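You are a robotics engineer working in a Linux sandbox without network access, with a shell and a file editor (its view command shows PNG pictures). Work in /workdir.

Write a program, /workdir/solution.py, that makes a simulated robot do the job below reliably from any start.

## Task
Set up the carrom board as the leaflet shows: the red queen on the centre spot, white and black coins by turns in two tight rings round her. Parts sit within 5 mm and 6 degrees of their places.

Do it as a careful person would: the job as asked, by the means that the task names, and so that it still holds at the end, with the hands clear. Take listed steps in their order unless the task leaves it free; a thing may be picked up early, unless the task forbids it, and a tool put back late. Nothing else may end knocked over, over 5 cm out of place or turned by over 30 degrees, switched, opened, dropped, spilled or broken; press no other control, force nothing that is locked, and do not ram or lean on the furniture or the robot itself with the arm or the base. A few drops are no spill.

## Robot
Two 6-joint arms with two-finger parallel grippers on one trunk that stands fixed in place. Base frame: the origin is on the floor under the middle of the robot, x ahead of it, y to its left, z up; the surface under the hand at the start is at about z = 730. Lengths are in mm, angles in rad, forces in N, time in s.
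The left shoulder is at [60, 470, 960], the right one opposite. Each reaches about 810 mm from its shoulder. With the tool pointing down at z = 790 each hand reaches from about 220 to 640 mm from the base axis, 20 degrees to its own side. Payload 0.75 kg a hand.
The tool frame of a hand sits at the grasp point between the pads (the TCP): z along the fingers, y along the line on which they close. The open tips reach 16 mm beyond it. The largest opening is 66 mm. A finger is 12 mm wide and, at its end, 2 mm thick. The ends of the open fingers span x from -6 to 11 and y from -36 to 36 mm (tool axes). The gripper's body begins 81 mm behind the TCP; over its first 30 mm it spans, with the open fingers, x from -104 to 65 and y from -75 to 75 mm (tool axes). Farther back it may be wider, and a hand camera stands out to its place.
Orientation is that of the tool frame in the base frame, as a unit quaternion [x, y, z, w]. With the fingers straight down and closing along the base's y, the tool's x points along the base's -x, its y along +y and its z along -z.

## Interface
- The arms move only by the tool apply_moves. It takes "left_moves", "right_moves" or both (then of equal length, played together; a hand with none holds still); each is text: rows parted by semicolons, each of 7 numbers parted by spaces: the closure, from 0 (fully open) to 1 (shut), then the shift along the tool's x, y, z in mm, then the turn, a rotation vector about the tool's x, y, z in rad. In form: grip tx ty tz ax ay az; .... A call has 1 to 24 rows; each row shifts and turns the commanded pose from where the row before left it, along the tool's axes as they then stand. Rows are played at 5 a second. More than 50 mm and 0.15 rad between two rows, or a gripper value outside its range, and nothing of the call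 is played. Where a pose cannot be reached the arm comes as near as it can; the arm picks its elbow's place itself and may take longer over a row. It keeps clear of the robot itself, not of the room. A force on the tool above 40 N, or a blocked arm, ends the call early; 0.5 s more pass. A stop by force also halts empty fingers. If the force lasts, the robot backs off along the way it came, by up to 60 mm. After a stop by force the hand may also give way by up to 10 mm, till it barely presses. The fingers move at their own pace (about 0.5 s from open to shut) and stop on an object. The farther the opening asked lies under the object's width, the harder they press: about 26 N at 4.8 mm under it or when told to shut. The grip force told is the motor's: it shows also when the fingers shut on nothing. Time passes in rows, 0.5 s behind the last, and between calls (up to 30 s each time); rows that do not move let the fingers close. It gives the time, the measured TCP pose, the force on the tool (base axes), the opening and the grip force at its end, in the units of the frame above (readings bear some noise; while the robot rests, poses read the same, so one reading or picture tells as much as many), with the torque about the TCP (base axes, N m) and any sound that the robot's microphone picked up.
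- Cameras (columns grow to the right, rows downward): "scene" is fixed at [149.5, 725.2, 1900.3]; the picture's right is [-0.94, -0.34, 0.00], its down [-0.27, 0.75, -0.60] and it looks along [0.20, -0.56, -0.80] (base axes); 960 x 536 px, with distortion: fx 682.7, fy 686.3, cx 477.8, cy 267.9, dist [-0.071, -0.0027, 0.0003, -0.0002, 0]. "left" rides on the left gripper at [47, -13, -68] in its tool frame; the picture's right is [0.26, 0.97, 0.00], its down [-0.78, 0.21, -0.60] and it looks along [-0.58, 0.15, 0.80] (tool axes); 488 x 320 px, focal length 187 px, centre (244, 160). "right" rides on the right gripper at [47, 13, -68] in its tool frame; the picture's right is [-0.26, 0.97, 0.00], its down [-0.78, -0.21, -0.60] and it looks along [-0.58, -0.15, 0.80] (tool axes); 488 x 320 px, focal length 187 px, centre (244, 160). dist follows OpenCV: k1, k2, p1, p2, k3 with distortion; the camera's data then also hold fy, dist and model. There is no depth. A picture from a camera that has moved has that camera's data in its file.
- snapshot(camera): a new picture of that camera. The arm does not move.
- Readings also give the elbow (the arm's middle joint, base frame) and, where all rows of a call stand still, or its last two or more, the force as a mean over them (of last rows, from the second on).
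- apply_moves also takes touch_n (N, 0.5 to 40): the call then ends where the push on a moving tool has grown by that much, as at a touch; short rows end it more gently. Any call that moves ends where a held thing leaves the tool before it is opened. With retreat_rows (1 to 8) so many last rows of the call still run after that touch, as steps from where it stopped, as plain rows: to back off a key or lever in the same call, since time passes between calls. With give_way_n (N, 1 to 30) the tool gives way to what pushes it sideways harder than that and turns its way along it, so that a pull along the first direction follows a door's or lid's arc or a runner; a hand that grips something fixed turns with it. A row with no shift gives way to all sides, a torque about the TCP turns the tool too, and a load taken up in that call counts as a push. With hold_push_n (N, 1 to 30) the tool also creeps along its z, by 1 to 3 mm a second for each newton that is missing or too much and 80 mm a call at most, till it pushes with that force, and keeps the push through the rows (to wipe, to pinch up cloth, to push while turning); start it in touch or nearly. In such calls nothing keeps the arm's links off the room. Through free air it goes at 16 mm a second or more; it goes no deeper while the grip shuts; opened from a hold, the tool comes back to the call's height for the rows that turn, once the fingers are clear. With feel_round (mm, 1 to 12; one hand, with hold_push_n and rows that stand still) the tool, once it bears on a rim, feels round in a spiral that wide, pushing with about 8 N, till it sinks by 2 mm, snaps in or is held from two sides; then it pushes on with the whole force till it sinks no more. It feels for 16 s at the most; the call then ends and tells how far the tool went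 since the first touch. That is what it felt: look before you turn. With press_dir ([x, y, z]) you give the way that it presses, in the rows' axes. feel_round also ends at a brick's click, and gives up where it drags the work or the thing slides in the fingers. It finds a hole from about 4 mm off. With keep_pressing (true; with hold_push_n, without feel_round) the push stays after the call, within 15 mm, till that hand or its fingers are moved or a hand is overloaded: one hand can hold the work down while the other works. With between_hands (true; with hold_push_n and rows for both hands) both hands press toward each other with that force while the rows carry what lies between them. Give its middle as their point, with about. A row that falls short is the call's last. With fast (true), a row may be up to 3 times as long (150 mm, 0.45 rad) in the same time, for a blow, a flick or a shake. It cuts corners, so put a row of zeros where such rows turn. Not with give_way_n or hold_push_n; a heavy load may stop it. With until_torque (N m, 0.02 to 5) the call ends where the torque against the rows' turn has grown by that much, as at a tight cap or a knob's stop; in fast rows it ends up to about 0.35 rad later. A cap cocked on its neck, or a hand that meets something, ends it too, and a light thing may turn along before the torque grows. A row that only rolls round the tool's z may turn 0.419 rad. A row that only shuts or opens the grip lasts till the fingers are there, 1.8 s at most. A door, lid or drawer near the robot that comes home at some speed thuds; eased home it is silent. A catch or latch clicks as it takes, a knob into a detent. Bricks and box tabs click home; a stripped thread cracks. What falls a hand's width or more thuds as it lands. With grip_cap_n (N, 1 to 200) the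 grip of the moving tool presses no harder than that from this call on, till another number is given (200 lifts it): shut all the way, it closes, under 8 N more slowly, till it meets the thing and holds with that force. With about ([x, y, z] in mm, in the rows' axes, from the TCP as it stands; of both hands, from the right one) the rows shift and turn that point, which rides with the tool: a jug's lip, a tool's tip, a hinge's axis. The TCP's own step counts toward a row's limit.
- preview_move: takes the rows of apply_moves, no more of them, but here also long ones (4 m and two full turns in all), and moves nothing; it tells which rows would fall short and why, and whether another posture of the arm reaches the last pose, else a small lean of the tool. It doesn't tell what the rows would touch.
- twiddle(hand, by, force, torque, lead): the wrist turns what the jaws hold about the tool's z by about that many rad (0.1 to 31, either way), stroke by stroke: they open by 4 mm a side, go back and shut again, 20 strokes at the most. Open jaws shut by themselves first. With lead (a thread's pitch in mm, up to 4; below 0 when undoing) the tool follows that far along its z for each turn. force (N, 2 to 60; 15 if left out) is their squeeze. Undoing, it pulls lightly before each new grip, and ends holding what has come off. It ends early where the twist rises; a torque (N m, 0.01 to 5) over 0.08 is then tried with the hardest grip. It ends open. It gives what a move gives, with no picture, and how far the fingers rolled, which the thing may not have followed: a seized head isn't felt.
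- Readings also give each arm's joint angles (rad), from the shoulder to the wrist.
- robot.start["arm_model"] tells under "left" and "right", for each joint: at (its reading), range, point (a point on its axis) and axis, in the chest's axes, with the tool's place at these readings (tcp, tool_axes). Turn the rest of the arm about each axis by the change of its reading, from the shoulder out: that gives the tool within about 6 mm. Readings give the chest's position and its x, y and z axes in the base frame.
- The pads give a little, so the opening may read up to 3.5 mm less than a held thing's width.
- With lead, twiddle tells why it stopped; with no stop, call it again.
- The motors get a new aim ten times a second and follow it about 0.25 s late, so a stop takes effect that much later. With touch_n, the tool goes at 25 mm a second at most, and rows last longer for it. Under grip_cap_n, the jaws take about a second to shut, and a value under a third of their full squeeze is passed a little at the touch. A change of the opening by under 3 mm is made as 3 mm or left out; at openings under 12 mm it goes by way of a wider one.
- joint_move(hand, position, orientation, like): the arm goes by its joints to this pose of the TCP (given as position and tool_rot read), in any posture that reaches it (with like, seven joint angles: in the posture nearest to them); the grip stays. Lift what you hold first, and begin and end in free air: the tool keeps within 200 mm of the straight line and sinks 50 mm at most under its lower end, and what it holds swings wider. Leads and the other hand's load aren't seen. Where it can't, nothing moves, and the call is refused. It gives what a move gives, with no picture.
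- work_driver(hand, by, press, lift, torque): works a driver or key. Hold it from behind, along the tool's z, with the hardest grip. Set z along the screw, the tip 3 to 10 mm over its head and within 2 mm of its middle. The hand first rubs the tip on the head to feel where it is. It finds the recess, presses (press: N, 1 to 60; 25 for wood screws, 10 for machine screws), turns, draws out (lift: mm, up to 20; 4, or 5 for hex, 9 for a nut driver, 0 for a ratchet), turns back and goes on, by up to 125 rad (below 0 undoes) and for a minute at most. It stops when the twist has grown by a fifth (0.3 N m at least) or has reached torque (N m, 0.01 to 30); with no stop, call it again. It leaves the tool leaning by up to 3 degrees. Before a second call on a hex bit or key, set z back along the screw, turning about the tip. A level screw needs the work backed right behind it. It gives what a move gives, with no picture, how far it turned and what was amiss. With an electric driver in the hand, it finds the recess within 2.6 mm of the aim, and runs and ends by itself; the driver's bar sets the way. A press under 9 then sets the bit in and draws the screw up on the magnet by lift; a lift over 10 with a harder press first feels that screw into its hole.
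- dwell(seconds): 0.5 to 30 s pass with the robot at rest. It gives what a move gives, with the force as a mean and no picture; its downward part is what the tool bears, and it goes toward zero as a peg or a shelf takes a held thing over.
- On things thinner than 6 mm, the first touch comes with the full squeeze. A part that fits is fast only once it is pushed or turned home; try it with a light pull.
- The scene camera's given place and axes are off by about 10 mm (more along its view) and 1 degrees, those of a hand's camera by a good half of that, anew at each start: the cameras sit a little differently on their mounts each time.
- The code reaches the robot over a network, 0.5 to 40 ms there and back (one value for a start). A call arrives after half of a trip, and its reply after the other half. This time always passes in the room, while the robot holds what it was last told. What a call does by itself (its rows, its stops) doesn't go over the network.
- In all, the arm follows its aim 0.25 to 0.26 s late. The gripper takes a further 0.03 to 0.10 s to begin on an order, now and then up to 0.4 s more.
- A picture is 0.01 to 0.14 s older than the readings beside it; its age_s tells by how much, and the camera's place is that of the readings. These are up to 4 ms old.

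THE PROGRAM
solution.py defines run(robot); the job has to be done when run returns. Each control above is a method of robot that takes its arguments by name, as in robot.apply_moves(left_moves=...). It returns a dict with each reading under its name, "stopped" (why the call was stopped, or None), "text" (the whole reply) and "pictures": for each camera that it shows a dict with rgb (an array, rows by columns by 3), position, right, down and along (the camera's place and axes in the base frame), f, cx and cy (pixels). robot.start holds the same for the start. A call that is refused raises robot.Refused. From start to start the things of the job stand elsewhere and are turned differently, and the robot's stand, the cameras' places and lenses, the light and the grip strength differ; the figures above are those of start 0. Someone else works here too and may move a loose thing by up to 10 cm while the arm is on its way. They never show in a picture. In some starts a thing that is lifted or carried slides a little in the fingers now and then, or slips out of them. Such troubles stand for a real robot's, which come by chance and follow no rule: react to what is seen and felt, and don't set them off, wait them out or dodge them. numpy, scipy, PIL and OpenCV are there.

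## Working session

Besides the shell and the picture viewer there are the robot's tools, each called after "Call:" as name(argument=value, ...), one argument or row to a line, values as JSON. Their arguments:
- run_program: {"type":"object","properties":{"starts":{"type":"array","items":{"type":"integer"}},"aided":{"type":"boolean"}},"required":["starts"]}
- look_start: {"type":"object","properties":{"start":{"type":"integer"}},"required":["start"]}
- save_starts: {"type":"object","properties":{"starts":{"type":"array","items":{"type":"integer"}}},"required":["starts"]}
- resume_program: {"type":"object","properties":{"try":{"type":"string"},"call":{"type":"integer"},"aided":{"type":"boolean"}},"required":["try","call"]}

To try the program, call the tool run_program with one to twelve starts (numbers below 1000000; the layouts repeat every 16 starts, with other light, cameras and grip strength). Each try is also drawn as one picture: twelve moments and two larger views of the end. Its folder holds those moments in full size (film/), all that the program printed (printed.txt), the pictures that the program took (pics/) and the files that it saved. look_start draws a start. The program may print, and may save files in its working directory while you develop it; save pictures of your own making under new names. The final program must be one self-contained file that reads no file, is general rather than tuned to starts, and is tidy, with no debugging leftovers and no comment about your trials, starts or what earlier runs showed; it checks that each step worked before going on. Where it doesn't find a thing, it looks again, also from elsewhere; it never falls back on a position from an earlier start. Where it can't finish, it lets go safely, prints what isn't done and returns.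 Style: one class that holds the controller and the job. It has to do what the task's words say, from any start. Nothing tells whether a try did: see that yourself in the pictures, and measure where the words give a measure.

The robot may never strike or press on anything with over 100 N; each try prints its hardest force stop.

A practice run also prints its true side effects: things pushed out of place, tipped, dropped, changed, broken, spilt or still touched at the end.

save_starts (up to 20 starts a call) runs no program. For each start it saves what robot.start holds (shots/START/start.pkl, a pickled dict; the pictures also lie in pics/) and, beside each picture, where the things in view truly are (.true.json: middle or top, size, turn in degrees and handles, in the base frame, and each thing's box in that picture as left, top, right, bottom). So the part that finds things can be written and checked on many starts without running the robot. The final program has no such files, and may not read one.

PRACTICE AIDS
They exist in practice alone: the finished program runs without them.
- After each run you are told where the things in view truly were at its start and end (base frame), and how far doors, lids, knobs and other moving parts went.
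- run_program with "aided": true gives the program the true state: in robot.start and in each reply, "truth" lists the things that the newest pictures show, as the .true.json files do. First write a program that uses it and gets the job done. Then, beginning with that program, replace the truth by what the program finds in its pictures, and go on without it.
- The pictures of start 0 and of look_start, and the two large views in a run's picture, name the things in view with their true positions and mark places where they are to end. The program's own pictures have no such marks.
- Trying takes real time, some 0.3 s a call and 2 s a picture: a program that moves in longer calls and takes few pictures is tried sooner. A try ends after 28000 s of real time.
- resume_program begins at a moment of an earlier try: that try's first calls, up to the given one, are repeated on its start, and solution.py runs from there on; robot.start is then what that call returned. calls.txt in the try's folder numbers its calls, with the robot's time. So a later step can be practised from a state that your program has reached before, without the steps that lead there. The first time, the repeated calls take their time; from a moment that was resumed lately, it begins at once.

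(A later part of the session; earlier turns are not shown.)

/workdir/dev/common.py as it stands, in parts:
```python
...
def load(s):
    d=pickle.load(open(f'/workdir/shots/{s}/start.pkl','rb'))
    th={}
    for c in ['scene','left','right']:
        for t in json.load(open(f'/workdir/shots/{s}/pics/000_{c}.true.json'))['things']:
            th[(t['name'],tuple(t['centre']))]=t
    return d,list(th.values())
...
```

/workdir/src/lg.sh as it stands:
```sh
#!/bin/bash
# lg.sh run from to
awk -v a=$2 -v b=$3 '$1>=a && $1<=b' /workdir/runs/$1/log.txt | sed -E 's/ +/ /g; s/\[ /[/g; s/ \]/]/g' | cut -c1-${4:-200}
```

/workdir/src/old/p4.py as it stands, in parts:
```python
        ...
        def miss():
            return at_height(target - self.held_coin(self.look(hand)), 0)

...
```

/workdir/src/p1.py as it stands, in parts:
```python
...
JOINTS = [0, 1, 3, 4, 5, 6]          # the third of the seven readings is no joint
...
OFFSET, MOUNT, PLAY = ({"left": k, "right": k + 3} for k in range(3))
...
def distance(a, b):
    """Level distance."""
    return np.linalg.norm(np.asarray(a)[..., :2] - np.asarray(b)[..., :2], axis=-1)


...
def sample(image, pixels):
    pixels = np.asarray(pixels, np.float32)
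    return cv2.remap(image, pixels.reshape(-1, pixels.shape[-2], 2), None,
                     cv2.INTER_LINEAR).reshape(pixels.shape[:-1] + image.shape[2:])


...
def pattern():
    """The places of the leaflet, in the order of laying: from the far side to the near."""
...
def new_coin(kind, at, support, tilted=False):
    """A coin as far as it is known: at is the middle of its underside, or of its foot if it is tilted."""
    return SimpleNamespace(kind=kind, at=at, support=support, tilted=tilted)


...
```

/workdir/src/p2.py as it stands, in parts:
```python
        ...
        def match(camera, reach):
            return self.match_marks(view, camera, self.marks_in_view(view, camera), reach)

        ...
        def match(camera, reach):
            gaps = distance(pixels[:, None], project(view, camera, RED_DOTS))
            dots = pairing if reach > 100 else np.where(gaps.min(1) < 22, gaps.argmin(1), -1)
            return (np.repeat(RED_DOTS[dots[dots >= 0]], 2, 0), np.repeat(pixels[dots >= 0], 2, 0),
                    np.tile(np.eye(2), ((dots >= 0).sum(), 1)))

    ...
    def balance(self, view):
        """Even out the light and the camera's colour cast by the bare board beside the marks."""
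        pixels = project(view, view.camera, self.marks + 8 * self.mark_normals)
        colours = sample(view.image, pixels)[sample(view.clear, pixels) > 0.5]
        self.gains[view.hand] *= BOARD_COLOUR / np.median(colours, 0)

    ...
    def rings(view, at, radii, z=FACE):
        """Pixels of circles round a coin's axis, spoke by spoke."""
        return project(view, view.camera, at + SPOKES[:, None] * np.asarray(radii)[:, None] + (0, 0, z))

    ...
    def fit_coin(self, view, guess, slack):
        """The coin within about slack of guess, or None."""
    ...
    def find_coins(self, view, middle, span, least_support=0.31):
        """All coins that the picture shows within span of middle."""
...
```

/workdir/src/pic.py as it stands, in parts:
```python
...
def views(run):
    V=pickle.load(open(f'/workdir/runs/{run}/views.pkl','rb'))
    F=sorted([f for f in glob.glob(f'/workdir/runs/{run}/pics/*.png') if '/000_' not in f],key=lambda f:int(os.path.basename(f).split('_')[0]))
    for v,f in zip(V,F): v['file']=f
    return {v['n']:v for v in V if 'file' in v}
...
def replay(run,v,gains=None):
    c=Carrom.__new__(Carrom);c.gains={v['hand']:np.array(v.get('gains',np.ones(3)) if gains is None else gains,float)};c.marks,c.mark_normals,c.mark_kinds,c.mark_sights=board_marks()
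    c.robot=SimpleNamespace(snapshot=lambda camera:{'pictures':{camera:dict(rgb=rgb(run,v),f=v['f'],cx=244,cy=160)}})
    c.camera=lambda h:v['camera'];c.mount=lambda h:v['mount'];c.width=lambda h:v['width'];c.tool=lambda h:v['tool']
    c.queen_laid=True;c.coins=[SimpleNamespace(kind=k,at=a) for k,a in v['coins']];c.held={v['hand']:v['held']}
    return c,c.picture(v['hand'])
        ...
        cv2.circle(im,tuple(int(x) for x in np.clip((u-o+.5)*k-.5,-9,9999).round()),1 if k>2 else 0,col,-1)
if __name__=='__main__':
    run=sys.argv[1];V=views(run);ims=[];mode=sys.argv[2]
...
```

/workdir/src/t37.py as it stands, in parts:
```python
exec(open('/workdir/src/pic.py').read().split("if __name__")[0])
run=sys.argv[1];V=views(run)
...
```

View /workdir/tmp/b.png

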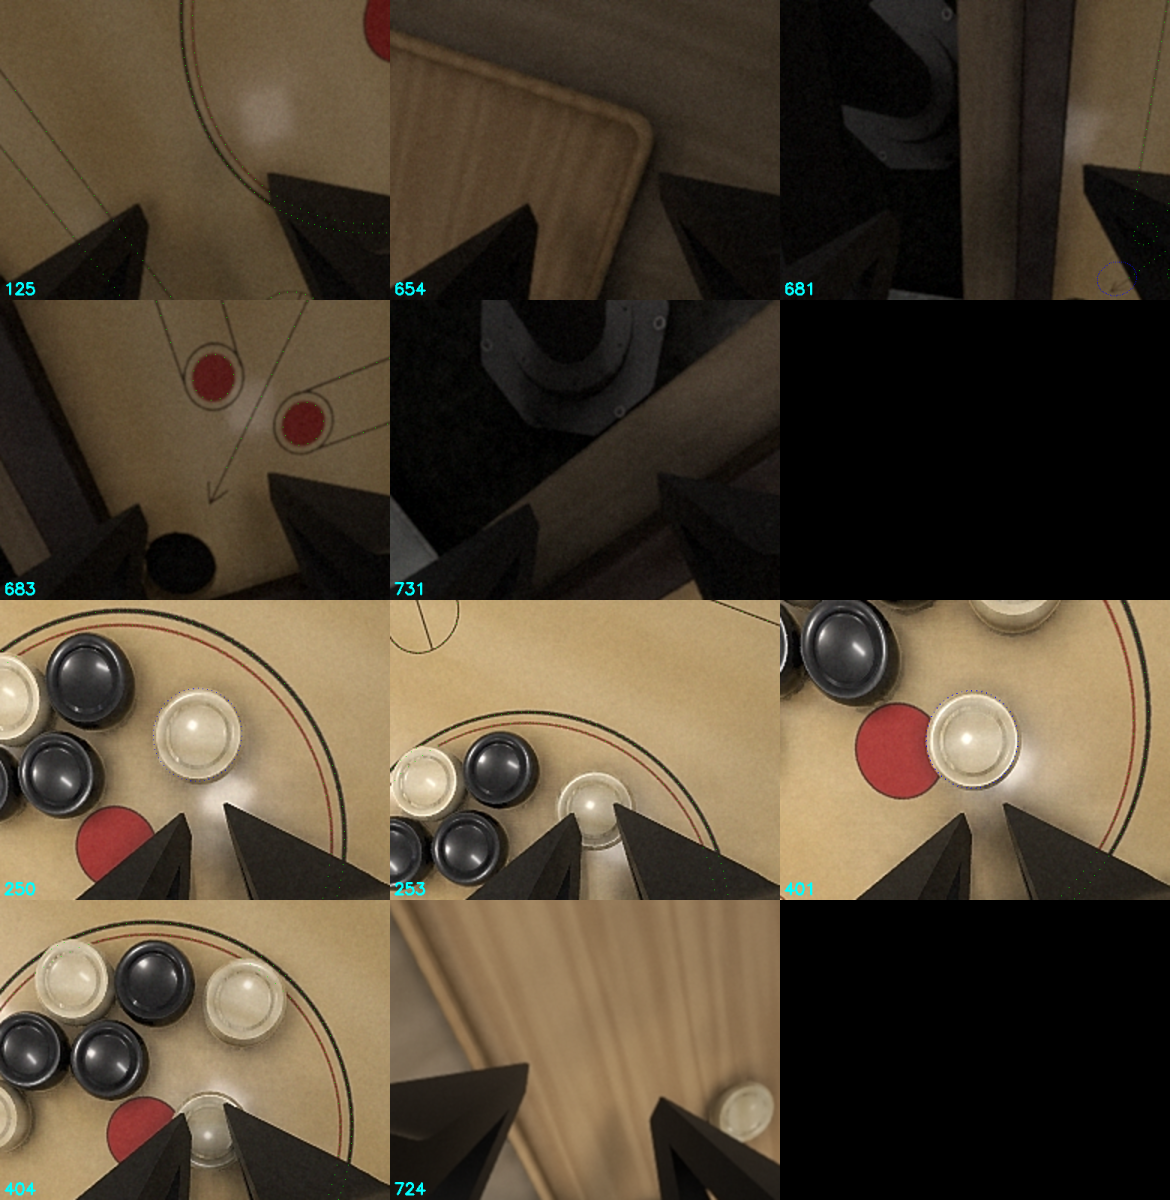

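```bash
cd /workdir/src; ./lg.sh 030_start153 236 262 170; ./lg.sh 030_start153 392 405 170
```

```text
236 drive r 6 goal [1. -48.5 0.] err [1.4 1.1 2.4] dq [11 16 0 0 -150 0] lag [2 -10 -2 -3 -14 2]
237 look 1 heel [2.9 -48.5 2.] [38.6 23.2] corr [0.6 -1.1 -0.4]
237 coin [18. -35.6 0.1] rel [19.8 0.7 -2.] sup 0.67
238 drive r 6 goal [21.3 -33.1 -1.2] err [0.7 -0.3 3.7] dq [10 24 0 0 -146 0] lag [3 3 -16 -3 6 2]
239 look 1 heel [22.5 -33.5 2.8] [38.2 30.6] corr [0.4 -0.2 0.3]
239 coin [35.2 -23.8 0.1] rel [16. -0.2 -2.7] sup 0.55
240 drive r 1 goal [22.5 -33.5 2.8] err [-0.3 0.1 -0.3] dq [0 0 0 0 0 0] lag [-2 -14 -8 1 1 -1]
241 drive r 8 goal [22.2 -33.4 12.5] err [-1.3 -1.9 -0.4] dq [0 -17 0 0 19 0] lag [-2 -49 -18 10 5 -13]
242 drive r 1 goal [12.9 -41.6 1.6] err [0.8 -0.6 -2.1] dq [-3 10 0 0 41 0] lag [0 -15 -6 -4 1 4]
243 look 1 heel [14.2 -43. -1.] [38.3 27.1] corr [0.5 -0.8 -0.5]
243 coin [34.7 -23.5 0.2] rel [28.2 2.6 1.2] sup 0.78
244 drive r 1 goal [14.2 -43. -2.] err [-0.4 0. 0.1] dq [0 2 0 0 -2 0] lag [3 -16 -1 0 -14 -3]
245 drive r 8 goal [34.1 -22. -2.] err [-0.1 0.7 3.3] dq [17 28 0 0 -180 0] lag [2 -3 -4 -2 -7 -1]
246 look 1 heel [34.5 -21.5 1.6] [37.9 35.6] corr [0.5 -0.2 0.3]
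246 coin [47.7 -11.5 0.1] rel [16.5 -0.2 -1.5] sup 0.60
247 drive r 1 goal [34.5 -21.5 1.6] err [-0.2 -0.1 -0.3] dq [0 0 0 0 0 0] lag [-2 -14 -8 3 1 -3]
248 drive r 8 goal [34.2 -21.6 11.3] err [0.4 -0.3 1.9] dq [0 -18 0 0 20 0] lag [-2 -54 -1 10 -4 -10]
249 drive r 2 goal [25.4 -29.4 1.6] err [-4.7 -0.1 -4.9] dq [-4 8 0 0 55 0] lag [-7 0 -31 3 18 -6]
250 look 1 heel [20.7 -29.2 -3.2] [38.1 31.3] corr [-0. 0.2 0.1]
250 coin [47.9 -11.5 0.2] rel [32.4 -2.8 3.5] sup 0.93
251 drive r 1 goal [20.7 -29.2 -3.2] err [0.6 0.2 1.4] dq [0 0 0 0 0 0] lag [-4 -6 -26 3 9 -6]
252 drive r 8 goal [39.5 -17.7 -2.] err [4.6 0.6 7.5] dq [5 25 0 0 -149 0] lag [2 -2 -17 -1 1 -3]
253 look 1 heel [43.9 -16.8 5.3] [37.3 39.4] corr [-0.2 0.2 -0.2]
253 RECOVER
254 drive r 8 goal [43.9 -16.8 42.] err [-0.8 -0. -1.2] dq [-2 -64 0 0 71 0] lag [-7 -55 -19 15 5 -17]
255 drive r 6 goal [27.4 -36. 109.9] err [-0.4 1.1 -0.9] dq [-69 -96 -79 207 320 -309] lag [-7 -61 0 7 -4 -8]
256 look 1 heel [27.1 -34.6 109.2] [49.1 33.6] corr [0.1 0.3 0.2]
256 seen w31.3,54.2,-0(1.0) w50.5,-10.4,0(1.0) b16.0,27.3,-0(0.9) b48.5,29.5,-0(0.9) b0.4,54.0,-0(0.8)
257 drive r 3 goal [-16.1 -20.4 89.9] err [-3. -1.7 -7.4] dq [69 -2 14 -98 131 66] lag [1 -9 -30 -1 16 2]
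258 look 1 heel [-19.4 -21.8 82.1] [51.9 23.4] corr [-0.2 0.3 -0.4]
258 seen w31.4,54.1,-0(1.0) w50.7,-10.4,0(1.0) b48.6,29.4,-0(0.9) b16.1,27.2,-0(0.8) b0.4,53.8,-0(0.8)
258 STATE w1.0 b3.6 b0.6 b0.9 - - - - - - - - - - - - - - - | loose bbbbbbrwwwwwwww
258 PICK right white [50.7 -10.4 0.1] [38.4 40.7] t 320.1 181
259 drive r 13 goal [38.5 -20. 30.1] err [-0.9 -0.1 -0.7] dq [-35 118 28 53 -397 108] lag [-6 -5 -21 1 10 -4]
260 look 1 heel [37.6 -20.3 28.9] [39.3 37.1] corr [-0. -0.1 -0.5]
260 coin [50.4 -10.3 0.1] rel [16.2 -0.4 -28.7] sup 0.72
261 drive r 4 goal [44.9 -14.7 11.1] err [0.8 -0.1 -0.] dq [8 42 0 0 -99 0] lag [1 -12 -5 4 -10 -2]
262 look 1 heel [45.9 -15.4 10.5] [38.7 40.] corr [0.2 -0.5 -0.5]
262 coin [50.3 -10.3 0.1] rel [6.6 1.2 -10.4] sup 0.82
392 drive r 8 goal [-1.7 -43.1 14.6] err [-2.3 -0.7 -3.] dq [-1 -17 0 0 17 0] lag [-5 -46 -21 -2 14 3]
393 drive r 1 goal [-11.6 -53.7 1.5] err [-0.9 2.3 0.9] dq [-10 11 0 0 46 0] lag [-10 -2 -23 5 17 -5]
394 look 1 heel [-12.7 -51.4 2.1] [49.8 20.8] corr [-0.2 -0. -0.4]
394 coin [6.6 -32.1 0.1] rel [27.2 -2.3 -2.] sup 0.68
395 drive r 1 goal [-12.7 -51.4 -0.5] err [1.1 0.4 -0.8] dq [0 4 0 0 -5 0] lag [-8 -5 -23 4 7 -2]
396 drive r 6 goal [5.2 -30.3 -0.6] err [2.3 -0.2 4.1] dq [21 15 0 0 -141 0] lag [3 1 -25 -5 3 5]
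397 look 1 heel [7.6 -29.7 3.8] [49.5 28.4] corr [0. 0.9 0.3]
397 coin [17.9 -19.3 0.] rel [14.6 -1.1 -3.7] sup 0.47
398 drive r 1 goal [7.6 -29.7 3.8] err [0.4 0.9 0.3] dq [0 0 0 0 0 0] lag [-4 -10 -13 2 12 0]
399 drive r 8 goal [8. -28.8 14.1] err [-2.1 -1.7 -2.6] dq [-1 -17 0 0 18 0] lag [-4 -48 -16 -3 8 2]
400 drive r 1 goal [-0.5 -41.1 1.5] err [-3.4 -1.5 -4.8] dq [-11 9 0 0 45 0] lag [-4 5 -53 -7 37 11]
401 look 1 heel [-3.9 -42.6 -3.2] [49.7 25.] corr [0. 0.1 0.1]
401 coin [17.7 -19.3 0.3] rel [31.7 -1.4 3.4] sup 0.80
402 drive r 1 goal [-3.9 -42.6 -3.2] err [-0.5 -0.4 0.9] dq [0 0 0 0 0 0] lag [-2 -1 -48 -5 19 11]
403 drive r 6 goal [11.5 -22.8 -1.7] err [6. 1.6 9.8] dq [21 18 0 0 -143 0] lag [3 3 -35 -7 3 9]
404 look 1 heel [17.5 -20.7 8.5] [48.9 32.7] corr [0. 0.5 0.4]
404 RECOVER
405 drive r 8 goal [17.5 -20.7 42.] err [1.3 1.3 6.7] dq [-3 -57 0 0 58 0] lag [-4 -37 -37 -7 19 11]
```

```bash
cd /workdir/src; cat > t38.py <<'EOF'
# detection benchmark: features of every fit in note views, real or phantom
exec(open('/workdir/src/pic.py').read().split("if __name__")[0])
from multiprocessing import Pool
import re
cv2.setNumThreads(1)
def gains(run,V):
    H={'left':[],'right':[]}
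    for n,v in V.items():
        if n<52 and v['on']:
            c,view=replay(run,v,np.ones(3));c.balance(view);H[v['hand']].append(c.gains[v['hand']])
    return {'right':H['right'][min(1,len(H['right'])-1)],'left':H['left'][0]}
def real(V):
    R=[(p.kind,p.at) for p in pattern()]
    for v in V.values():
        R+=[(k,at) for k,g,at,s in v['fits'] if s>0.6 and v['camera'][2,3]<130]
    return R
def job(run):
    V=views(run);G=gains(run,V);R=real(V);out=[];miss=[]
    for n,v in V.items():
        if 'note' in v and (v['phase']!='inspect' or n%5==0):
            c,view=replay(run,v,G[v['hand']])
            for k in c.find_coins(view,*v['note']):
                near=[kind for kind,at in R if distance(at,k.at)<10]
                px=c.rings(view,k.at,(12.3,14.5,17.5));ok=(sample(view.clear,px[:,:2])>.5).all(1)
                so=np.median(sample(view.relief,px[ok])@(1,-1,0)) if ok.sum() else 0
                out.append((run,n,k.kind,k.at,k.support,k.kind in near,bool(near),ok.mean(),so))
        elif 'refit' in v and v['phase']=='pick' and v['refit'][0]=='black':
            c,view=replay(run,v,G[v['hand']]);k=new_coin(v['refit'][0],v['refit'][1],1)
            F=c.find_coins(view,k.at,14,0.0)+[c.fit_coin(view,k.at,2.0)]
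            miss.append((run,n,any(f and f.kind==k.kind for f in F)))
    return out,miss
if __name__=='__main__':
    runs=[r for r in sorted(os.listdir('/workdir/runs')) if r[:3] in sys.argv[1:]]
    O=[];M=[]
    for o,m in Pool(2).imap(job,runs): O+=o;M+=m
    pickle.dump(O,open('/workdir/tmp/det.pkl','wb'))
    print('refit misses',len(M),[(r[4:],n) for r,n,ok in M if not ok])
    for kind in ('white','black','red'):
        T=[o for o in O if o[2]==kind and o[5]];P=[o for o in O if o[2]==kind and not o[5]]
        print(kind,len(T),np.histogram([o[4] for o in T],[.3,.35,.4,.45,.5,.6,1.1])[0],'phantoms',len(P))
        print('   ',' '.join('%s/%d(%.0f,%.0f)s%.2f,v%.1f,o%.2f%s'%(o[0][9:],o[1],*o[3][:2],o[4],o[7],o[8],'!'*o[6]) for o in P))
EOF
time python3 t38.py 021 022 024 030
```

```text
refit misses 776 [('start15', 106), ('start2', 127), ('start22', 893), ('start9', 133), ('start34', 126), ('start34', 804), ('start38', 307), ('start46', 128), ('start163', 105), ('start163', 117), ('start163', 184), ('start163', 426), ('start163', 673), ('start57', 666)]
white 1480 [  10   20   18   24   87 1321] phantoms 145
    15/215(19,74)s0.57,v1.0,o0.25 15/536(33,-92)s0.93,v1.0,o0.18 15/536(8,-36)s0.80,v1.0,o0.25! 15/536(-54,-29)s0.75,v1.0,o0.26! 2/54(-137,383)s0.98,v1.0,o0.30 2/54(-193,323)s0.88,v1.0,o0.28 2/54(-142,325)s0.87,v1.0,o0.30 2/54(-190,385)s0.75,v0.8,o0.31 2/56(-142,325)s0.95,v1.0,o0.32 2/56(-138,383)s0.93,v1.0,o0.23 2/56(-191,385)s0.88,v1.0,o0.28 2/325(-29,79)s0.75,v1.0,o0.24 2/335(-29,80)s0.77,v1.0,o0.23 2/345(-29,79)s0.77,v1.0,o0.25 2/355(-29,79)s0.70,v1.0,o0.27 2/365(-29,80)s0.72,v1.0,o0.25 2/375(-29,79)s0.82,v1.0,o0.24 2/385(-28,79)s0.80,v1.0,o0.25 2/393(-55,164)s0.92,v1.0,o0.27 2/419(-55,165)s1.00,v1.0,o0.24 2/421(-55,163)s0.88,v1.0,o0.26 2/424(-29,80)s0.95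,v1.0,o0.22 2/424(34,27)s0.70,v1.0,o0.36 2/464(-97,110)s0.92,v1.0,o0.20 2/506(0,-142)s0.78,v1.0,o0.19 2/524(-149,-99)s0.37,v0.5,o-0.01 2/531(-149,-98)s0.32,v0.5,o-0.01 2/754(-97,112)s0.98,v1.0,o0.25 2/835(-97,112)s0.97,v1.0,o0.23 2/835(-3,-142)s0.38,v0.6,o0.12 2/1399(-7,-147)s0.77,v1.0,o0.22 2/1406(-6,-146)s0.72,v1.0,o0.23 2/1413(-6,-147)s0.80,v1.0,o0.21 2/1420(-5,-147)s0.82,v1.0,o0.22 2/1427(-10,-146)s0.80,v1.0,o0.22 2/1434(-8,-147)s0.82,v1.0,o0.23 2/1612(-8,-144)s0.35,v0.5,o0.16 2/1706(-8,-144)s0.58,v1.0,o0.13 2/1722(-8,-144)s0.58,v1.0,o0.15 2/1843(-96,112)s0.72,v1.0,o0.17 22/290(53,37)s0.70,v0.8,o0.49 22/335(54,37)s0.63,v0.8,o0.49 22/380(53,38)s0.67,v0.7,o0.46 22/425(54,38)s0.57,v0.7,o0.57 22/460(-53,319)s0.95,v1.0,o0.33 22/460(-157,374)s0.95,v1.0,o0.32 22/460(-56,373)s0.93,v1.0,o0.27 22/460(-105,374)s0.93,v1.0,o0.32 22/460(-158,311)s0.88,v1.0,o0.29 22/460(-107,316)s0.83,v1.0,o0.34 22/460(-64,292)s0.43,v0.6,o0.13 22/480(54,39)s0.48,v0.5,o0.62 22/504(56,35)s0.95,v1.0,o0.63 24/59(-51,346)s0.98,v1.0,o0.27 24/61(-50,348)s0.88,v1.0,o0.21 24/63(-46,347)s0.78,v1.0,o0.22 24/137(-48,348)s0.85,v1.0,o0.22 24/783(-90,93)s0.33,v0.7,o0.07 9/381(-13,69)s0.73,v1.0,o0.27 9/540(35,62)s0.98,v1.0,o0.65 9/540(22,90)s0.72,v1.0,o0.17 38/389(-171,393)s0.33,v0.5,o-0.05 41/58(-114,442)s0.90,v1.0,o0.24 41/58(-29,366)s0.85,v1.0,o0.22 41/58(-179,393)s0.85,v1.0,o0.16 41/58(-129,386)s0.82,v1.0,o0.22 41/58(-15,423)s0.80,v1.0,o0.21 41/58(-165,454)s0.78,v1.0,o0.24 41/58(-77,374)s0.77,v1.0,o0.24 41/58(-67,430)s0.38,v0.5,o0.27 41/60(-67,430)s0.95,v1.0,o0.23 41/60(-77,374)s0.90,v1.0,o0.21 41/60(-30,366)s0.85,v1.0,o0.22 41/60(-114,442)s0.85,v1.0,o0.23 41/60(-166,455)s0.80,v1.0,o0.24 41/60(-129,387)s0.67,v1.0,o0.21 41/60(-180,393)s0.63,v1.0,o0.16 41/174(24,85)s0.93,v1.0,o0.21 43/56(-149,423)s0.95,v1.0,o0.32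 43/58(-150,422)s0.85,v1.0,o0.28 43/60(-149,423)s1.00,v1.0,o0.27 54/56(-76,332)s0.95,v1.0,o0.38 54/58(-77,330)s0.92,v1.0,o0.32 57/87(-180,393)s0.97,v1.0,o0.22 57/87(-166,454)s0.92,v1.0,o0.31 57/87(-78,374)s0.90,v1.0,o0.29 57/87(-130,386)s0.90,v1.0,o0.35 57/87(-114,440)s0.88,v1.0,o0.31 57/87(-32,366)s0.83,v1.0,o0.32 57/87(-68,430)s0.58,v0.7,o0.30 57/87(-17,423)s0.40,v0.4,o0.44 57/89(-177,394)s0.90,v1.0,o0.29 57/89(-75,374)s0.72,v1.0,o0.25 57/89(-28,366)s0.62,v1.0,o0.26 57/89(-163,453)s0.62,v0.8,o0.27 57/89(-65,431)s0.47,v0.7,o0.34 57/89(-126,387)s0.37,v0.5,o0.44 57/91(-20,421)s0.98,v1.0,o0.29 57/91(-35,365)s0.90,v1.0,o0.24 57/91(-82,373)s0.83,v1.0,o0.28 57/93(-113,443)s0.92,v1.0,o0.31 57/93(-16,424)s0.90,v1.0,o0.31 57/93(-66,432)s0.82,v1.0,o0.30 57/93(-76,375)s0.75,v1.0,o0.30 57/93(-128,387)s0.73,v1.0,o0.28 57/93(-178,393)s0.65,v0.8,o0.28 57/93(-30,367)s0.53,v0.7,o0.21 57/95(-175,395)s0.95,v1.0,o0.36 57/95(-162,456)s0.82,v1.0,o0.34 57/95(-111,445)s0.63,v0.7,o0.21 57/97(-35,364)s0.55,v0.8,o0.25 57/177(-180,392)s0.98,v1.0,o0.27 57/177(-130,385)s0.97,v1.0,o0.34 57/177(-167,453)s0.97,v1.0,o0.27 57/177(-115,440)s0.95,v1.0,o0.31 57/177(-78,372)s0.90,v1.0,o0.30 57/177(-32,364)s0.83,v1.0,o0.28 57/177(-69,428)s0.48,v0.6,o0.34 57/177(-17,421)s0.47,v0.5,o0.47 57/179(-177,394)s0.92,v1.0,o0.32 57/179(-163,453)s0.77,v0.8,o0.30 57/179(-76,374)s0.75,v1.0,o0.27 57/179(-30,367)s0.73,v1.0,o0.27 57/179(-65,432)s0.58,v0.7,o0.32 57/179(-127,387)s0.52,v0.6,o0.43 57/181(-20,420)s0.95,v1.0,o0.33 57/181(-36,364)s0.88,v1.0,o0.22 57/181(-82,372)s0.88,v1.0,o0.30 57/183(-16,424)s0.98,v1.0,o0.29 57/183(-113,442)s0.85,v1.0,o0.28 57/183(-66,432)s0.80,v1.0,o0.32 57/183(-76,375)s0.75,v1.0,o0.30 57/183(-179,392)s0.75,v0.8,o0.35 57/183(-129,385)s0.73,v1.0,o0.34 57/183(-30,366)s0.52,v0.7,o0.27 57/185(-176,396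)s0.93,v1.0,o0.31 57/185(-162,456)s0.88,v1.0,o0.37 57/185(-112,445)s0.52,v0.7,o0.23 57/187(-34,362)s0.63,v0.8,o0.26 153/58(-70,429)s0.38,v0.6,o0.17 163/59(-85,338)s1.00,v1.0,o0.22 197/56(1,-425)s0.32,v0.7,o0.07 197/155(-90,91)s0.43,v1.0,o0.06 197/681(-172,-158)s0.35,v0.5,o0.02 57/58(-15,421)s0.92,v1.0,o0.27
black 1337 [ 11  40  62  81 240 903] phantoms 203
    15/52(13,-395)s0.70,v1.0,o-0.08 15/54(13,-397)s0.62,v1.0,o-0.17 15/215(-10,74)s0.42,v1.0,o0.09 15/536(21,-65)s0.88,v1.0,o-0.15! 15/536(-21,-33)s0.73,v1.0,o-0.18! 2/52(-108,-328)s0.82,v1.0,o0.07 2/52(-162,-327)s0.82,v1.0,o-0.03 2/52(-57,-385)s0.68,v1.0,o-0.13 2/52(-158,-389)s0.68,v1.0,o-0.10 2/52(-214,-392)s0.62,v1.0,o-0.07 2/52(-210,-332)s0.45,v0.6,o0.21 2/130(-109,-326)s0.91,v1.0,o0.00 2/130(-158,-387)s0.74,v1.0,o-0.04 2/130(-4,-367)s0.66,v0.9,o0.16 2/130(-213,-390)s0.63,v1.0,o-0.19 2/398(-148,-305)s0.91,v1.0,o-0.05 2/398(-142,-367)s0.85,v1.0,o0.11 2/398(-95,-305)s0.83,v1.0,o-0.10 2/398(-197,-372)s0.73,v1.0,o-0.09 2/398(-196,-313)s0.42,v0.5,o-0.14 2/400(-95,-306)s0.85,v1.0,o0.03 2/400(11,-343)s0.73,v1.0,o0.05 2/400(-148,-307)s0.68,v0.8,o0.04 2/400(-143,-369)s0.66,v1.0,o-0.09 2/400(-198,-374)s0.53,v1.0,o-0.08 2/400(-196,-314)s0.44,v0.6,o0.21 2/402(-194,-315)s0.78,v1.0,o0.12 2/402(-146,-309)s0.77,v1.0,o-0.02 2/402(-139,-369)s0.68,v1.0,o-0.04 2/402(-194,-374)s0.65,v1.0,o-0.15 2/404(-142,-367)s0.32,v0.4,o-0.15 2/406(-196,-369)s0.91,v1.0,o-0.05 2/406(-141,-365)s0.78,v1.0,o-0.10 2/406(-196,-311)s0.75,v1.0,o-0.07 2/408(7,-342)s0.72,v1.0,o-0.11 2/408(-100,-305)s0.57,v1.0,o-0.15 2/410(7,-340)s0.44,v0.6,o-0.02 2/1383(-138,-63)s0.83,v1.0,o-0.16 2/1399(-135,-62)s0.54,v1.0,o-0.28 2/1406(-135,-63)s0.55,v1.0,o-0.16 2/1413(-134,-62)s0.53,v1.0,o-0.28 2/1420(-134,-62)s0.56,v1.0,o-0.20 2/1427(-138,-61)s0.52,v1.0,o-0.26 2/1434(-136,-62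)s0.51,v1.0,o-0.30 22/52(-98,-356)s0.82,v1.0,o-0.02 22/54(-99,-357)s0.78,v1.0,o0.10 22/290(71,10)s0.74,v1.0,o0.04 22/335(71,9)s0.77,v1.0,o0.06 22/380(71,11)s0.64,v0.9,o0.15 22/425(71,11)s0.57,v0.8,o0.12 22/480(71,12)s0.45,v0.7,o0.31 22/504(73,7)s0.58,v1.0,o0.37 22/544(-101,-358)s0.79,v1.0,o0.08 22/548(-98,-360)s0.80,v1.0,o0.15 22/752(-101,-359)s0.79,v1.0,o0.09 22/754(-99,-359)s0.65,v1.0,o0.13 24/57(-104,-319)s0.95,v1.0,o-0.10 24/57(-152,-380)s0.74,v1.0,o-0.14 24/57(-157,-320)s0.72,v0.9,o0.02 24/57(-209,-385)s0.63,v1.0,o-0.13 24/57(-206,-325)s0.41,v0.5,o0.02 24/57(-8,-374)s0.33,v1.0,o-0.60 24/110(-103,-324)s0.94,v1.0,o-0.06 24/110(-156,-324)s0.87,v1.0,o0.03 24/110(-152,-385)s0.79,v1.0,o-0.09 24/110(-207,-389)s0.63,v1.0,o-0.06 24/110(-206,-330)s0.53,v0.6,o0.18 24/110(-3,-380)s0.42,v1.0,o-0.15 24/504(-187,168)s0.34,v1.0,o0.02 24/724(-189,168)s0.35,v1.0,o0.04 9/52(-44,-335)s0.73,v1.0,o-0.08 9/54(-44,-335)s0.65,v1.0,o-0.21 9/556(-135,93)s0.47,v0.8,o0.09! 9/567(-135,92)s0.57,v1.0,o-0.30! 9/570(-134,93)s0.53,v1.0,o-0.18! 34/54(-163,-327)s0.72,v1.0,o-0.18 34/54(-58,-327)s0.62,v1.0,o-0.07 34/54(-212,-332)s0.61,v1.0,o-0.02 34/56(-58,-327)s0.70,v1.0,o-0.20 34/56(-163,-327)s0.62,v1.0,o-0.08 34/56(-213,-333)s0.50,v1.0,o-0.05 34/58(-208,-333)s0.72,v1.0,o-0.13 34/58(-210,-394)s0.52,v1.0,o-0.11 34/129(-164,-327)s0.58,v1.0,o-0.12 34/356(-163,-328)s0.72,v0.9,o-0.08 34/358(-164,-330)s0.63,v1.0,o-0.03 34/358(-214,-335)s0.50,v1.0,o-0.07 34/565(-207,-336)s0.38,v0.7,o0.11 34/565(-211,-395)s0.38,v1.0,o-0.11 34/567(-210,-338)s0.49,v1.0,o-0.06 40/54(-218,-394)s0.66,v1.0,o0.01 40/263(-219,-397)s0.59,v1.0,o-0.02 40/428(-220,-397)s0.58,v1.0,o0.02 40/578(-217,-397)s0.80,v1.0,o0.00 41/54(-44,-335)s0.86,v1.0,o0.14 41/54(-93,-343)s0.83,v1.0,o0.02 41/54(-145,-349)s0.82,v1.0,o0.25 41/54(-83,-401)s0.75,v0.9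,o-0.02 41/54(-35,-392)s0.75,v1.0,o0.12 41/54(-192,-360)s0.74,v1.0,o-0.00 41/54(-133,-408)s0.72,v1.0,o-0.00 41/54(-187,-419)s0.66,v1.0,o0.15 41/56(-45,-335)s0.82,v1.0,o-0.08 41/56(-93,-342)s0.80,v1.0,o0.16 41/56(-146,-349)s0.70,v1.0,o-0.05 41/56(-193,-360)s0.69,v1.0,o-0.08 41/56(-134,-409)s0.68,v1.0,o-0.06 41/56(-84,-401)s0.68,v1.0,o-0.02 41/56(-188,-418)s0.60,v1.0,o-0.05 41/56(-36,-392)s0.48,v0.7,o0.04 41/174(55,59)s0.82,v1.0,o-0.03 43/54(-200,-409)s0.33,v1.0,o-0.15 46/54(-62,-399)s0.53,v0.9,o-0.23 46/56(-63,-400)s0.61,v1.0,o-0.21 46/58(-59,-402)s0.66,v1.0,o-0.07 57/54(-94,-342)s0.72,v1.0,o0.01 57/54(-84,-403)s0.67,v0.9,o0.03 57/54(-34,-393)s0.62,v1.0,o0.07 57/54(-146,-349)s0.60,v1.0,o0.00 57/54(-44,-335)s0.58,v1.0,o0.11 57/54(-192,-360)s0.48,v1.0,o-0.06 57/54(-134,-409)s0.46,v1.0,o0.03 57/54(-185,-420)s0.34,v1.0,o-0.05 57/54(13,-386)s0.33,v0.6,o0.18 57/56(-44,-335)s0.75,v1.0,o-0.06 57/56(-94,-343)s0.57,v1.0,o-0.03 57/56(-36,-393)s0.53,v1.0,o0.01 57/56(-147,-350)s0.44,v1.0,o-0.06 57/56(15,-388)s0.42,v1.0,o0.00 57/56(-132,-411)s0.38,v1.0,o-0.10 57/56(-192,-363)s0.38,v1.0,o-0.08 57/56(-186,-421)s0.33,v1.0,o0.01 57/58(-143,-351)s0.73,v1.0,o-0.01 57/58(-192,-362)s0.67,v1.0,o0.04 57/58(-91,-344)s0.50,v1.0,o0.13 57/58(-82,-402)s0.47,v1.0,o0.03 57/58(-132,-411)s0.39,v0.8,o-0.02 57/58(-34,-392)s0.32,v0.6,o0.13 57/60(-94,-338)s0.70,v1.0,o0.20 57/60(-187,-415)s0.62,v1.0,o0.01 57/60(-84,-396)s0.59,v1.0,o0.18 57/60(-36,-388)s0.52,v1.0,o0.06 57/60(-147,-344)s0.50,v0.8,o0.05 57/60(-44,-332)s0.48,v1.0,o0.01 57/60(-134,-405)s0.32,v0.6,o0.56 57/62(-192,-356)s0.64,v1.0,o0.19 57/62(-187,-415)s0.60,v1.0,o0.19 57/62(-145,-345)s0.57,v1.0,o0.10 57/62(-133,-407)s0.53,v1.0,o-0.03 57/64(-47,-335)s0.49,v1.0,o-0.15 57/64(12,-387)s0.46,v1.0,o-0.02 57/64(-36,-394)s0.45,v1.0,o-0.06 57/64(-93,-342)s0.38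,v1.0,o-0.12 57/66(-37,-389)s0.39,v0.6,o0.40 57/66(12,-385)s0.35,v0.6,o0.62 57/144(-94,-343)s0.77,v1.0,o0.04 57/144(-84,-403)s0.62,v0.9,o-0.01 57/144(-44,-335)s0.59,v1.0,o0.07 57/144(-147,-349)s0.57,v1.0,o-0.05 57/144(-134,-410)s0.53,v1.0,o-0.00 57/144(-36,-393)s0.47,v1.0,o-0.07 57/144(-185,-421)s0.47,v1.0,o-0.04 57/144(-193,-360)s0.40,v1.0,o-0.04 57/146(-45,-335)s0.78,v1.0,o-0.03 57/146(-36,-395)s0.76,v1.0,o0.05 57/146(-95,-343)s0.61,v1.0,o-0.03 57/146(14,-388)s0.55,v1.0,o0.02 57/146(-193,-363)s0.42,v1.0,o-0.10 57/146(-131,-411)s0.42,v1.0,o-0.08 57/146(-184,-420)s0.38,v1.0,o-0.01 57/146(-145,-349)s0.38,v1.0,o-0.11 57/148(-144,-351)s0.74,v1.0,o0.01 57/148(-192,-362)s0.66,v1.0,o0.03 57/148(-91,-345)s0.58,v1.0,o0.14 57/148(-133,-410)s0.42,v0.8,o-0.05 57/148(-82,-402)s0.42,v1.0,o-0.01 57/148(-36,-392)s0.36,v0.6,o0.20 57/150(-95,-338)s0.65,v1.0,o0.25 57/150(-85,-397)s0.62,v1.0,o0.08 57/150(-45,-332)s0.60,v1.0,o0.07 57/150(-187,-417)s0.53,v1.0,o-0.09 57/150(-37,-390)s0.53,v1.0,o-0.03 57/150(-147,-348)s0.36,v0.7,o0.16 57/150(14,-384)s0.33,v0.7,o0.20 57/152(-193,-357)s0.68,v1.0,o0.19 57/152(-188,-416)s0.60,v1.0,o0.14 57/152(-134,-409)s0.53,v1.0,o-0.03 57/152(-145,-347)s0.51,v1.0,o0.00 57/154(-35,-395)s0.45,v1.0,o-0.07 57/154(-46,-335)s0.45,v1.0,o-0.14 57/154(12,-387)s0.38,v1.0,o-0.09 57/154(-92,-343)s0.33,v1.0,o-0.13 57/156(-37,-390)s0.40,v0.6,o0.33 57/54(-34,-393)s0.62,v1.0,o0.04 57/54(-146,-349)s0.60,v1.0,o-0.02 57/54(-193,-360)s0.49,v1.0,o-0.00 57/54(-134,-409)s0.46,v1.0,o0.03 57/54(-184,-420)s0.43,v1.0,o-0.02 57/56(-35,-393)s0.58,v1.0,o0.04 57/56(-147,-349)s0.49,v1.0,o-0.08 57/56(-192,-362)s0.45,v1.0,o-0.07 57/56(-184,-420)s0.38,v1.0,o-0.02 57/56(-131,-411)s0.37,v1.0,o-0.10
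red 143 [  3   3   6   3   6 122] phantoms 22
    2/54(14,381)s0.86,v1.0,o0.20 2/56(13,381)s0.70,v0.8,o0.24 9/540(48,35)s0.65,v1.0,o0.50! 25/567(-136,92)s0.67,v1.0,o-0.04! 25/569(-136,92)s0.65,v1.0,o-0.00! 25/571(-136,91)s0.40,v0.9,o-0.02! 25/576(-135,92)s0.37,v1.0,o0.03! 38/56(25,392)s0.84,v1.0,o0.20 40/430(-136,92)s0.86,v1.0,o0.03! 40/432(-136,92)s0.67,v1.0,o0.06! 40/434(-136,91)s0.40,v0.8,o0.08! 40/439(-136,92)s0.38,v1.0,o0.07! 41/58(35,413)s0.69,v1.0,o0.14 41/60(34,414)s0.76,v1.0,o0.15 57/87(33,414)s0.68,v1.0,o0.15 57/91(26,412)s0.68,v1.0,o0.18 57/97(28,408)s0.56,v1.0,o0.10 57/177(33,413)s0.70,v1.0,o0.10 57/181(26,412)s0.71,v1.0,o0.19 57/187(28,407)s0.60,v1.0,o0.07 153/56(36,412)s0.82,v1.0,o0.12 57/58(36,411)s0.72,v1.0,o0.09
real	1m51.617s
user	3m27.415s
sys	0m2.595s
```

```bash
cd /workdir/src; cat > t39.py <<'EOF'
exec(open('/workdir/src/pic.py').read().split("if __name__")[0])
np.set_printoptions(precision=3,suppress=True,linewidth=180)
S=pickle.load(open('/workdir/shots/153/start.pkl','rb'));print(np.array(S['arm_model']['right']['range'])[JOINTS].T)
V=views('030_start153')
for n in (237,239,243,246,250,253,394,397,401,404): print(n,V[n]['q'],V[n]['state'][OFFSET['right']] if n==237 else '')
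EOF
python3 t39.py; grep -E "^ *(24[89]|399|400|401|402|403)\b" ../runs/030_start153/calls.txt | cut -c1-330; ./lg.sh 030_start153 226 236 150;  ./lg.sh 030_start153 380 392 150
```

```text
[[-3.054 -1.815  0.035 -3.054 -1.833 -3.054]
 [ 3.054  1.222  3.107  3.054  2.199  3.054]]
237 [0.468 1.127 0.728 0.147 0.874 2.988] [ 0.024  0.008 -0.014 -0.06   0.02  -0.077]
239 [0.476 1.14  0.742 0.147 0.717 2.988] 
243 [0.468 1.136 0.74  0.152 0.785 2.983] 
246 [0.485 1.161 0.738 0.15  0.611 2.988] 
250 [0.483 1.143 0.761 0.148 0.682 2.993] 
253 [0.485 1.164 0.747 0.152 0.532 2.99 ] 
394 [0.452 1.108 0.754 0.229 0.935 2.745] 
397 [0.469 1.124 0.756 0.239 0.777 2.735] 
401 [0.457 1.107 0.796 0.248 0.819 2.724] 
404 [0.476 1.119 0.778 0.248 0.681 2.726] 
248 309.6 s apply_moves
249 310.8 s apply_moves
399 500.7 s apply_moves
400 501.6 s apply_moves
401 501.6 s snapshot
402 502.6 s apply_moves
403 504.6 s apply_moves
226 opening r 0.0 28.6 33.3
227 drive r 8 goal [-139.9 80.6 12.] err [-3.4 -4. -5.5] dq [-4 -27 0 0 45 0] lag [-5 -50 -17 5 8 -3]
227 LAY [61.6 0. 0.]
228 drive r 22 goal [-9.1 -56.5 10.] err [-0.3 -1.6 -1.3] dq [-273 62 -127 -82 -15 284] lag [2 -5 -23 3 12 0]
229 look 1 heel [-8.6 -59.1 8.2] [38.6 19.3] corr [0.7 -0.9 -0.5]
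230 drive r 3 goal [-3.6 -52.2 0.] err [0.7 1.8 2.5] dq [7 18 0 0 -56 0] lag [2 -6 -11 1 -4 0]
231 drive r 1 goal [-3.6 -52.2 0.] err [-1.1 0.4 0.4] dq [-2 3 0 0 4 0] lag [-6 -5 -11 4 3 -8]
232 opening r 44.0 43.6 0.1
233 drive r 3 goal [-22.8 -67.7 1.5] err [0.7 1.2 3.6] dq [-9 -16 0 0 126 0] lag [-4 -46 -16 -1 7 0]
234 look 1 heel [-21.3 -67.4 5.1] [38.7 15.3] corr [0.8 -0.8 0.]
234 coin [0.7 -48.9 0.2] rel [28.7 0.7 -4.9] sup 0.95
235 drive r 1 goal [-21.3 -67.4 0.] err [0.6 1.1 0.7] dq [0 9 0 0 -9 0] lag [-1 -4 -18 -1 3 0]
236 drive r 6 goal [1. -48.5 0.] err [1.4 1.1 2.4] dq [11 16 0 0 -150 0] lag [2 -10 -2 -3 -14 2]
380 drive r 8 goal [-138.1 81.7 12.] err [-2.2 -1.5 -0.9] dq [-3 -29 0 0 47 0] lag [-3 -41 -25 3 14 1]
380 LAY [30.8 0. 0.]
381 drive r 19 goal [-14.6 -53.9 10.] err [-2. -0.7 0.2] dq [-297 74 -138 34 40 -57] lag [1 -1 -28 -1 10 5]
382 look 1 heel [-16.3 -55.3 10.] [50.2 19.3] corr [0.3 -0.7 -0.2]
383 drive r 3 goal [-10.1 -48.6 0.] err [1.1 0.3 0.3] dq [7 21 0 0 -64 0] lag [3 -3 -20 -5 5 7]
384 opening r 44.0 43.6 0.0
385 drive r 3 goal [-23.9 -65.9 1.5] err [-2.1 -1.9 0.1] dq [-18 -12 0 0 116 0] lag [-4 -35 -34 2 14 3]
386 look 1 heel [-25.7 -68.5 1.] [49.9 16.1] corr [0.3 -0.8 -0.7]
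386 coin [-4.8 -43.9 0.2] rel [32.3 -0.1 -0.7] sup 0.90
387 drive r 1 goal [-25.7 -68.5 0.] err [3.7 2.7 2.5] dq [0 2 0 0 -2 0] lag [-1 1 -34 -1 16 10]
388 drive r 1 goal [-21.9 -65.9 0.] err [-0.1 -0. 0.] dq [0 4 0 0 -4 0] lag [-1 -2 -30 -1 8 10]
389 drive r 6 goal [-5.3 -42.8 0.] err [4. -0.7 4.5] dq [25 13 0 0 -139 0] lag [5 0 -24 -1 2 5]
390 look 1 heel [-1.2 -43.7 4.8] [49.6 24.1] corr [0.1 -0.1 0.2]
390 coin [6.7 -31.9 0.] rel [14.1 1.6 -4.7] sup 0.43
391 drive r 1 goal [-1.2 -43.7 4.8] err [-0.5 0.6 -0.1] dq [0 0 0 0 0 0] lag [-2 -10 -13 -2 5 3]
392 drive r 8 goal [-1.7 -43.1 14.6] err [-2.3 -0.7 -3.] dq [-1 -17 0 0 17 0] lag [-5 -46 -21 -2 14 3]
```

```bash
cd /workdir/src; cat > t40.py <<'EOF'
exec(open('/workdir/src/pic.py').read().split("if __name__")[0])
import re
np.set_printoptions(precision=0,suppress=True,linewidth=180)
A=[]
for run in sorted(os.listdir('/workdir/runs')):
    if run[:3] not in('024','030','020','018'): continue
    V=views(run)
    for l in open(f'/workdir/runs/{run}/log.txt'):
        m=re.match(r'(\d+) +drive r (\d+) goal \[(.*?)\] err \[(.*?)\] dq \[(.*?)\] lag \[(.*?)\]',l)
        if not m or int(m[1])+1 not in V: continue
        g,e,dq,lag=[np.array(m[k].split(),float) for k in(3,4,5,6)];v=V[int(m[1])+1]
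        if v['hand']=='right' and g[2]>8: A.append((run,int(m[1]),v['q'],dq,lag))
for lo,hi in((0.4,.7),(.7,.8),(.8,.9),(.9,1.1),(1.1,1.4),(1.4,1.8),(1.8,2.6)):
    for s in(1,-1):
        L=np.array([a[4] for a in A if lo<a[2][2]<=hi and s*a[3][2]>15])
        if len(L)>5: print(lo,hi,s,len(L),'elbow pct',np.percentile(L[:,2],[2,16,50,84,98]),'corr e/w %.2f'%np.corrcoef(L[:,2],L[:,4])[0,1])
for run in('030_start153','030_start137','030_start57'):
    print(run,' '.join('%d:%.2f:%d'%(a[1],a[2][2],a[4][2]) for a in A if a[0]==run and a[2][2]<1.1 and a[3][2]<-15))
EOF
python3 t40.py
```

```text
0.4 0.7 -1 79 elbow pct [-49. -32. -17.   7.  20.] corr e/w -0.93
0.7 0.8 1 12 elbow pct [-48. -47.  -4.  16.  23.] corr e/w -0.96
0.7 0.8 -1 104 elbow pct [-50. -32. -18.  -6.   7.] corr e/w -0.94
0.8 0.9 1 9 elbow pct [-22. -10.  -2.   2.  26.] corr e/w -0.89
0.8 0.9 -1 82 elbow pct [-48. -31. -20. -11.   3.] corr e/w -0.93
0.9 1.1 1 13 elbow pct [-31. -25.  -3.   3.  10.] corr e/w -0.92
0.9 1.1 -1 111 elbow pct [-30. -22. -15.  -7.   3.] corr e/w -0.89
1.1 1.4 1 173 elbow pct [-18.  -6.   1.   9.  18.] corr e/w -0.84
1.1 1.4 -1 663 elbow pct [-31. -22. -15.  -7.   2.] corr e/w -0.78
1.4 1.8 1 127 elbow pct [-24. -17. -10.   4.  10.] corr e/w -0.67
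1.4 1.8 -1 200 elbow pct [-30. -20. -14.  -9.  -1.] corr e/w -0.71
1.8 2.6 1 391 elbow pct [-11.  -1.   3.   8.  14.] corr e/w -0.50
1.8 2.6 -1 87 elbow pct [-23. -15. -10.  -1.   8.] corr e/w -0.67
030_start153 21:0.70:-3 25:0.94:-9 51:0.69:-34 75:0.89:-15 83:0.73:-12 102:0.69:-25 113:0.73:-10 143:0.68:-11 153:0.72:-7 171:0.67:-9 182:0.76:-29 199:0.66:-3 220:0.85:-13 228:0.74:-23 255:0.66:0 296:0.68:-23 315:0.86:-25 323:0.75:-41 354:0.68:-33 373:0.87:-36 381:0.74:-28 406:0.68:-39 408:0.69:-52 436:0.68:-41 455:0.84:-31 463:0.73:-37 484:0.67:-33 503:0.88:-54 513:0.75:-60 529:0.69:-60 539:0.73:-53 563:0.68:-47 581:0.65:-21 601:0.67:-40 612:0.81:-59 626:0.65:-17 638:0.81:-43 651:0.65:-21 664:0.73:-50 681:0.66:-24 700:0.86:-35 708:0.80:-45 720:0.67:-34 728:0.68:-44 755:0.87:-45 777:0.67:-33 796:0.82:-36 804:0.72:-35 822:0.65:-16 833:1.03:-15 847:0.66:-25 857:0.76:-31 869:0.62:16 888:0.83:-13 914:0.65:-16
030_start137 21:0.71:-25 25:0.93:-14 51:0.67:-14 76:0.89:-28 84:0.72:-22 102:0.68:-26 113:0.73:-27 150:0.67:-18 161:0.72:-19 177:0.68:-24 187:0.74:-29 203:0.67:-13 222:0.89:-24 230:0.74:-35 255:0.68:-22 275:0.90:-29 283:0.74:-42 303:0.67:-20 322:0.88:-29 330:0.72:-23 352:0.68:-19 372:0.85:-27 380:0.74:-31 394:0.67:-16 419:0.89:-37 427:0.73:-28 443:0.68:-32 455:0.75:-43 471:0.69:-29 483:0.82:-36 495:0.67:-25 506:0.83:-37 522:0.66:-14 535:0.75:-41 549:0.68:-31 568:0.86:-16 576:0.83:-44 589:0.67:-20 609:0.89:-30 629:0.68:-30 650:0.87:-26 661:0.73:-28 677:0.67:-24 687:1.05:-16 701:0.67:-17 711:0.77:-17 725:0.66:-14 746:0.85:-24 766:0.67:-21
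030_start57 21:0.73:-23 25:0.95:-21 51:0.67:-16 78:0.90:-28 86:0.72:-15 105:0.67:-17 115:0.73:-7 133:0.67:-11 144:0.74:-21 165:0.65:6 176:0.71:-3 192:0.65:-1 213:0.87:-3 223:0.70:1 245:0.67:-23 263:0.85:-12 273:0.71:-4 289:0.64:7 310:0.85:-18 318:0.72:-12 334:0.65:1 353:0.83:-17 363:0.69:10 379:0.66:-9 404:0.85:-14 412:0.72:-11 426:0.65:3 436:0.70:5 454:0.65:10 465:0.70:12 479:0.67:-9 490:0.70:8 502:0.62:34 512:0.70:15 528:0.67:-7 549:0.79:-9 559:0.71:5 575:0.65:18 595:0.79:-14 617:0.64:20 638:0.77:-2 646:0.70:11 662:0.67:-9 670:0.65:17 681:0.98:-8 693:0.68:-19 703:0.71:7 717:0.64:20 740:0.73:2 762:0.71:-41
```

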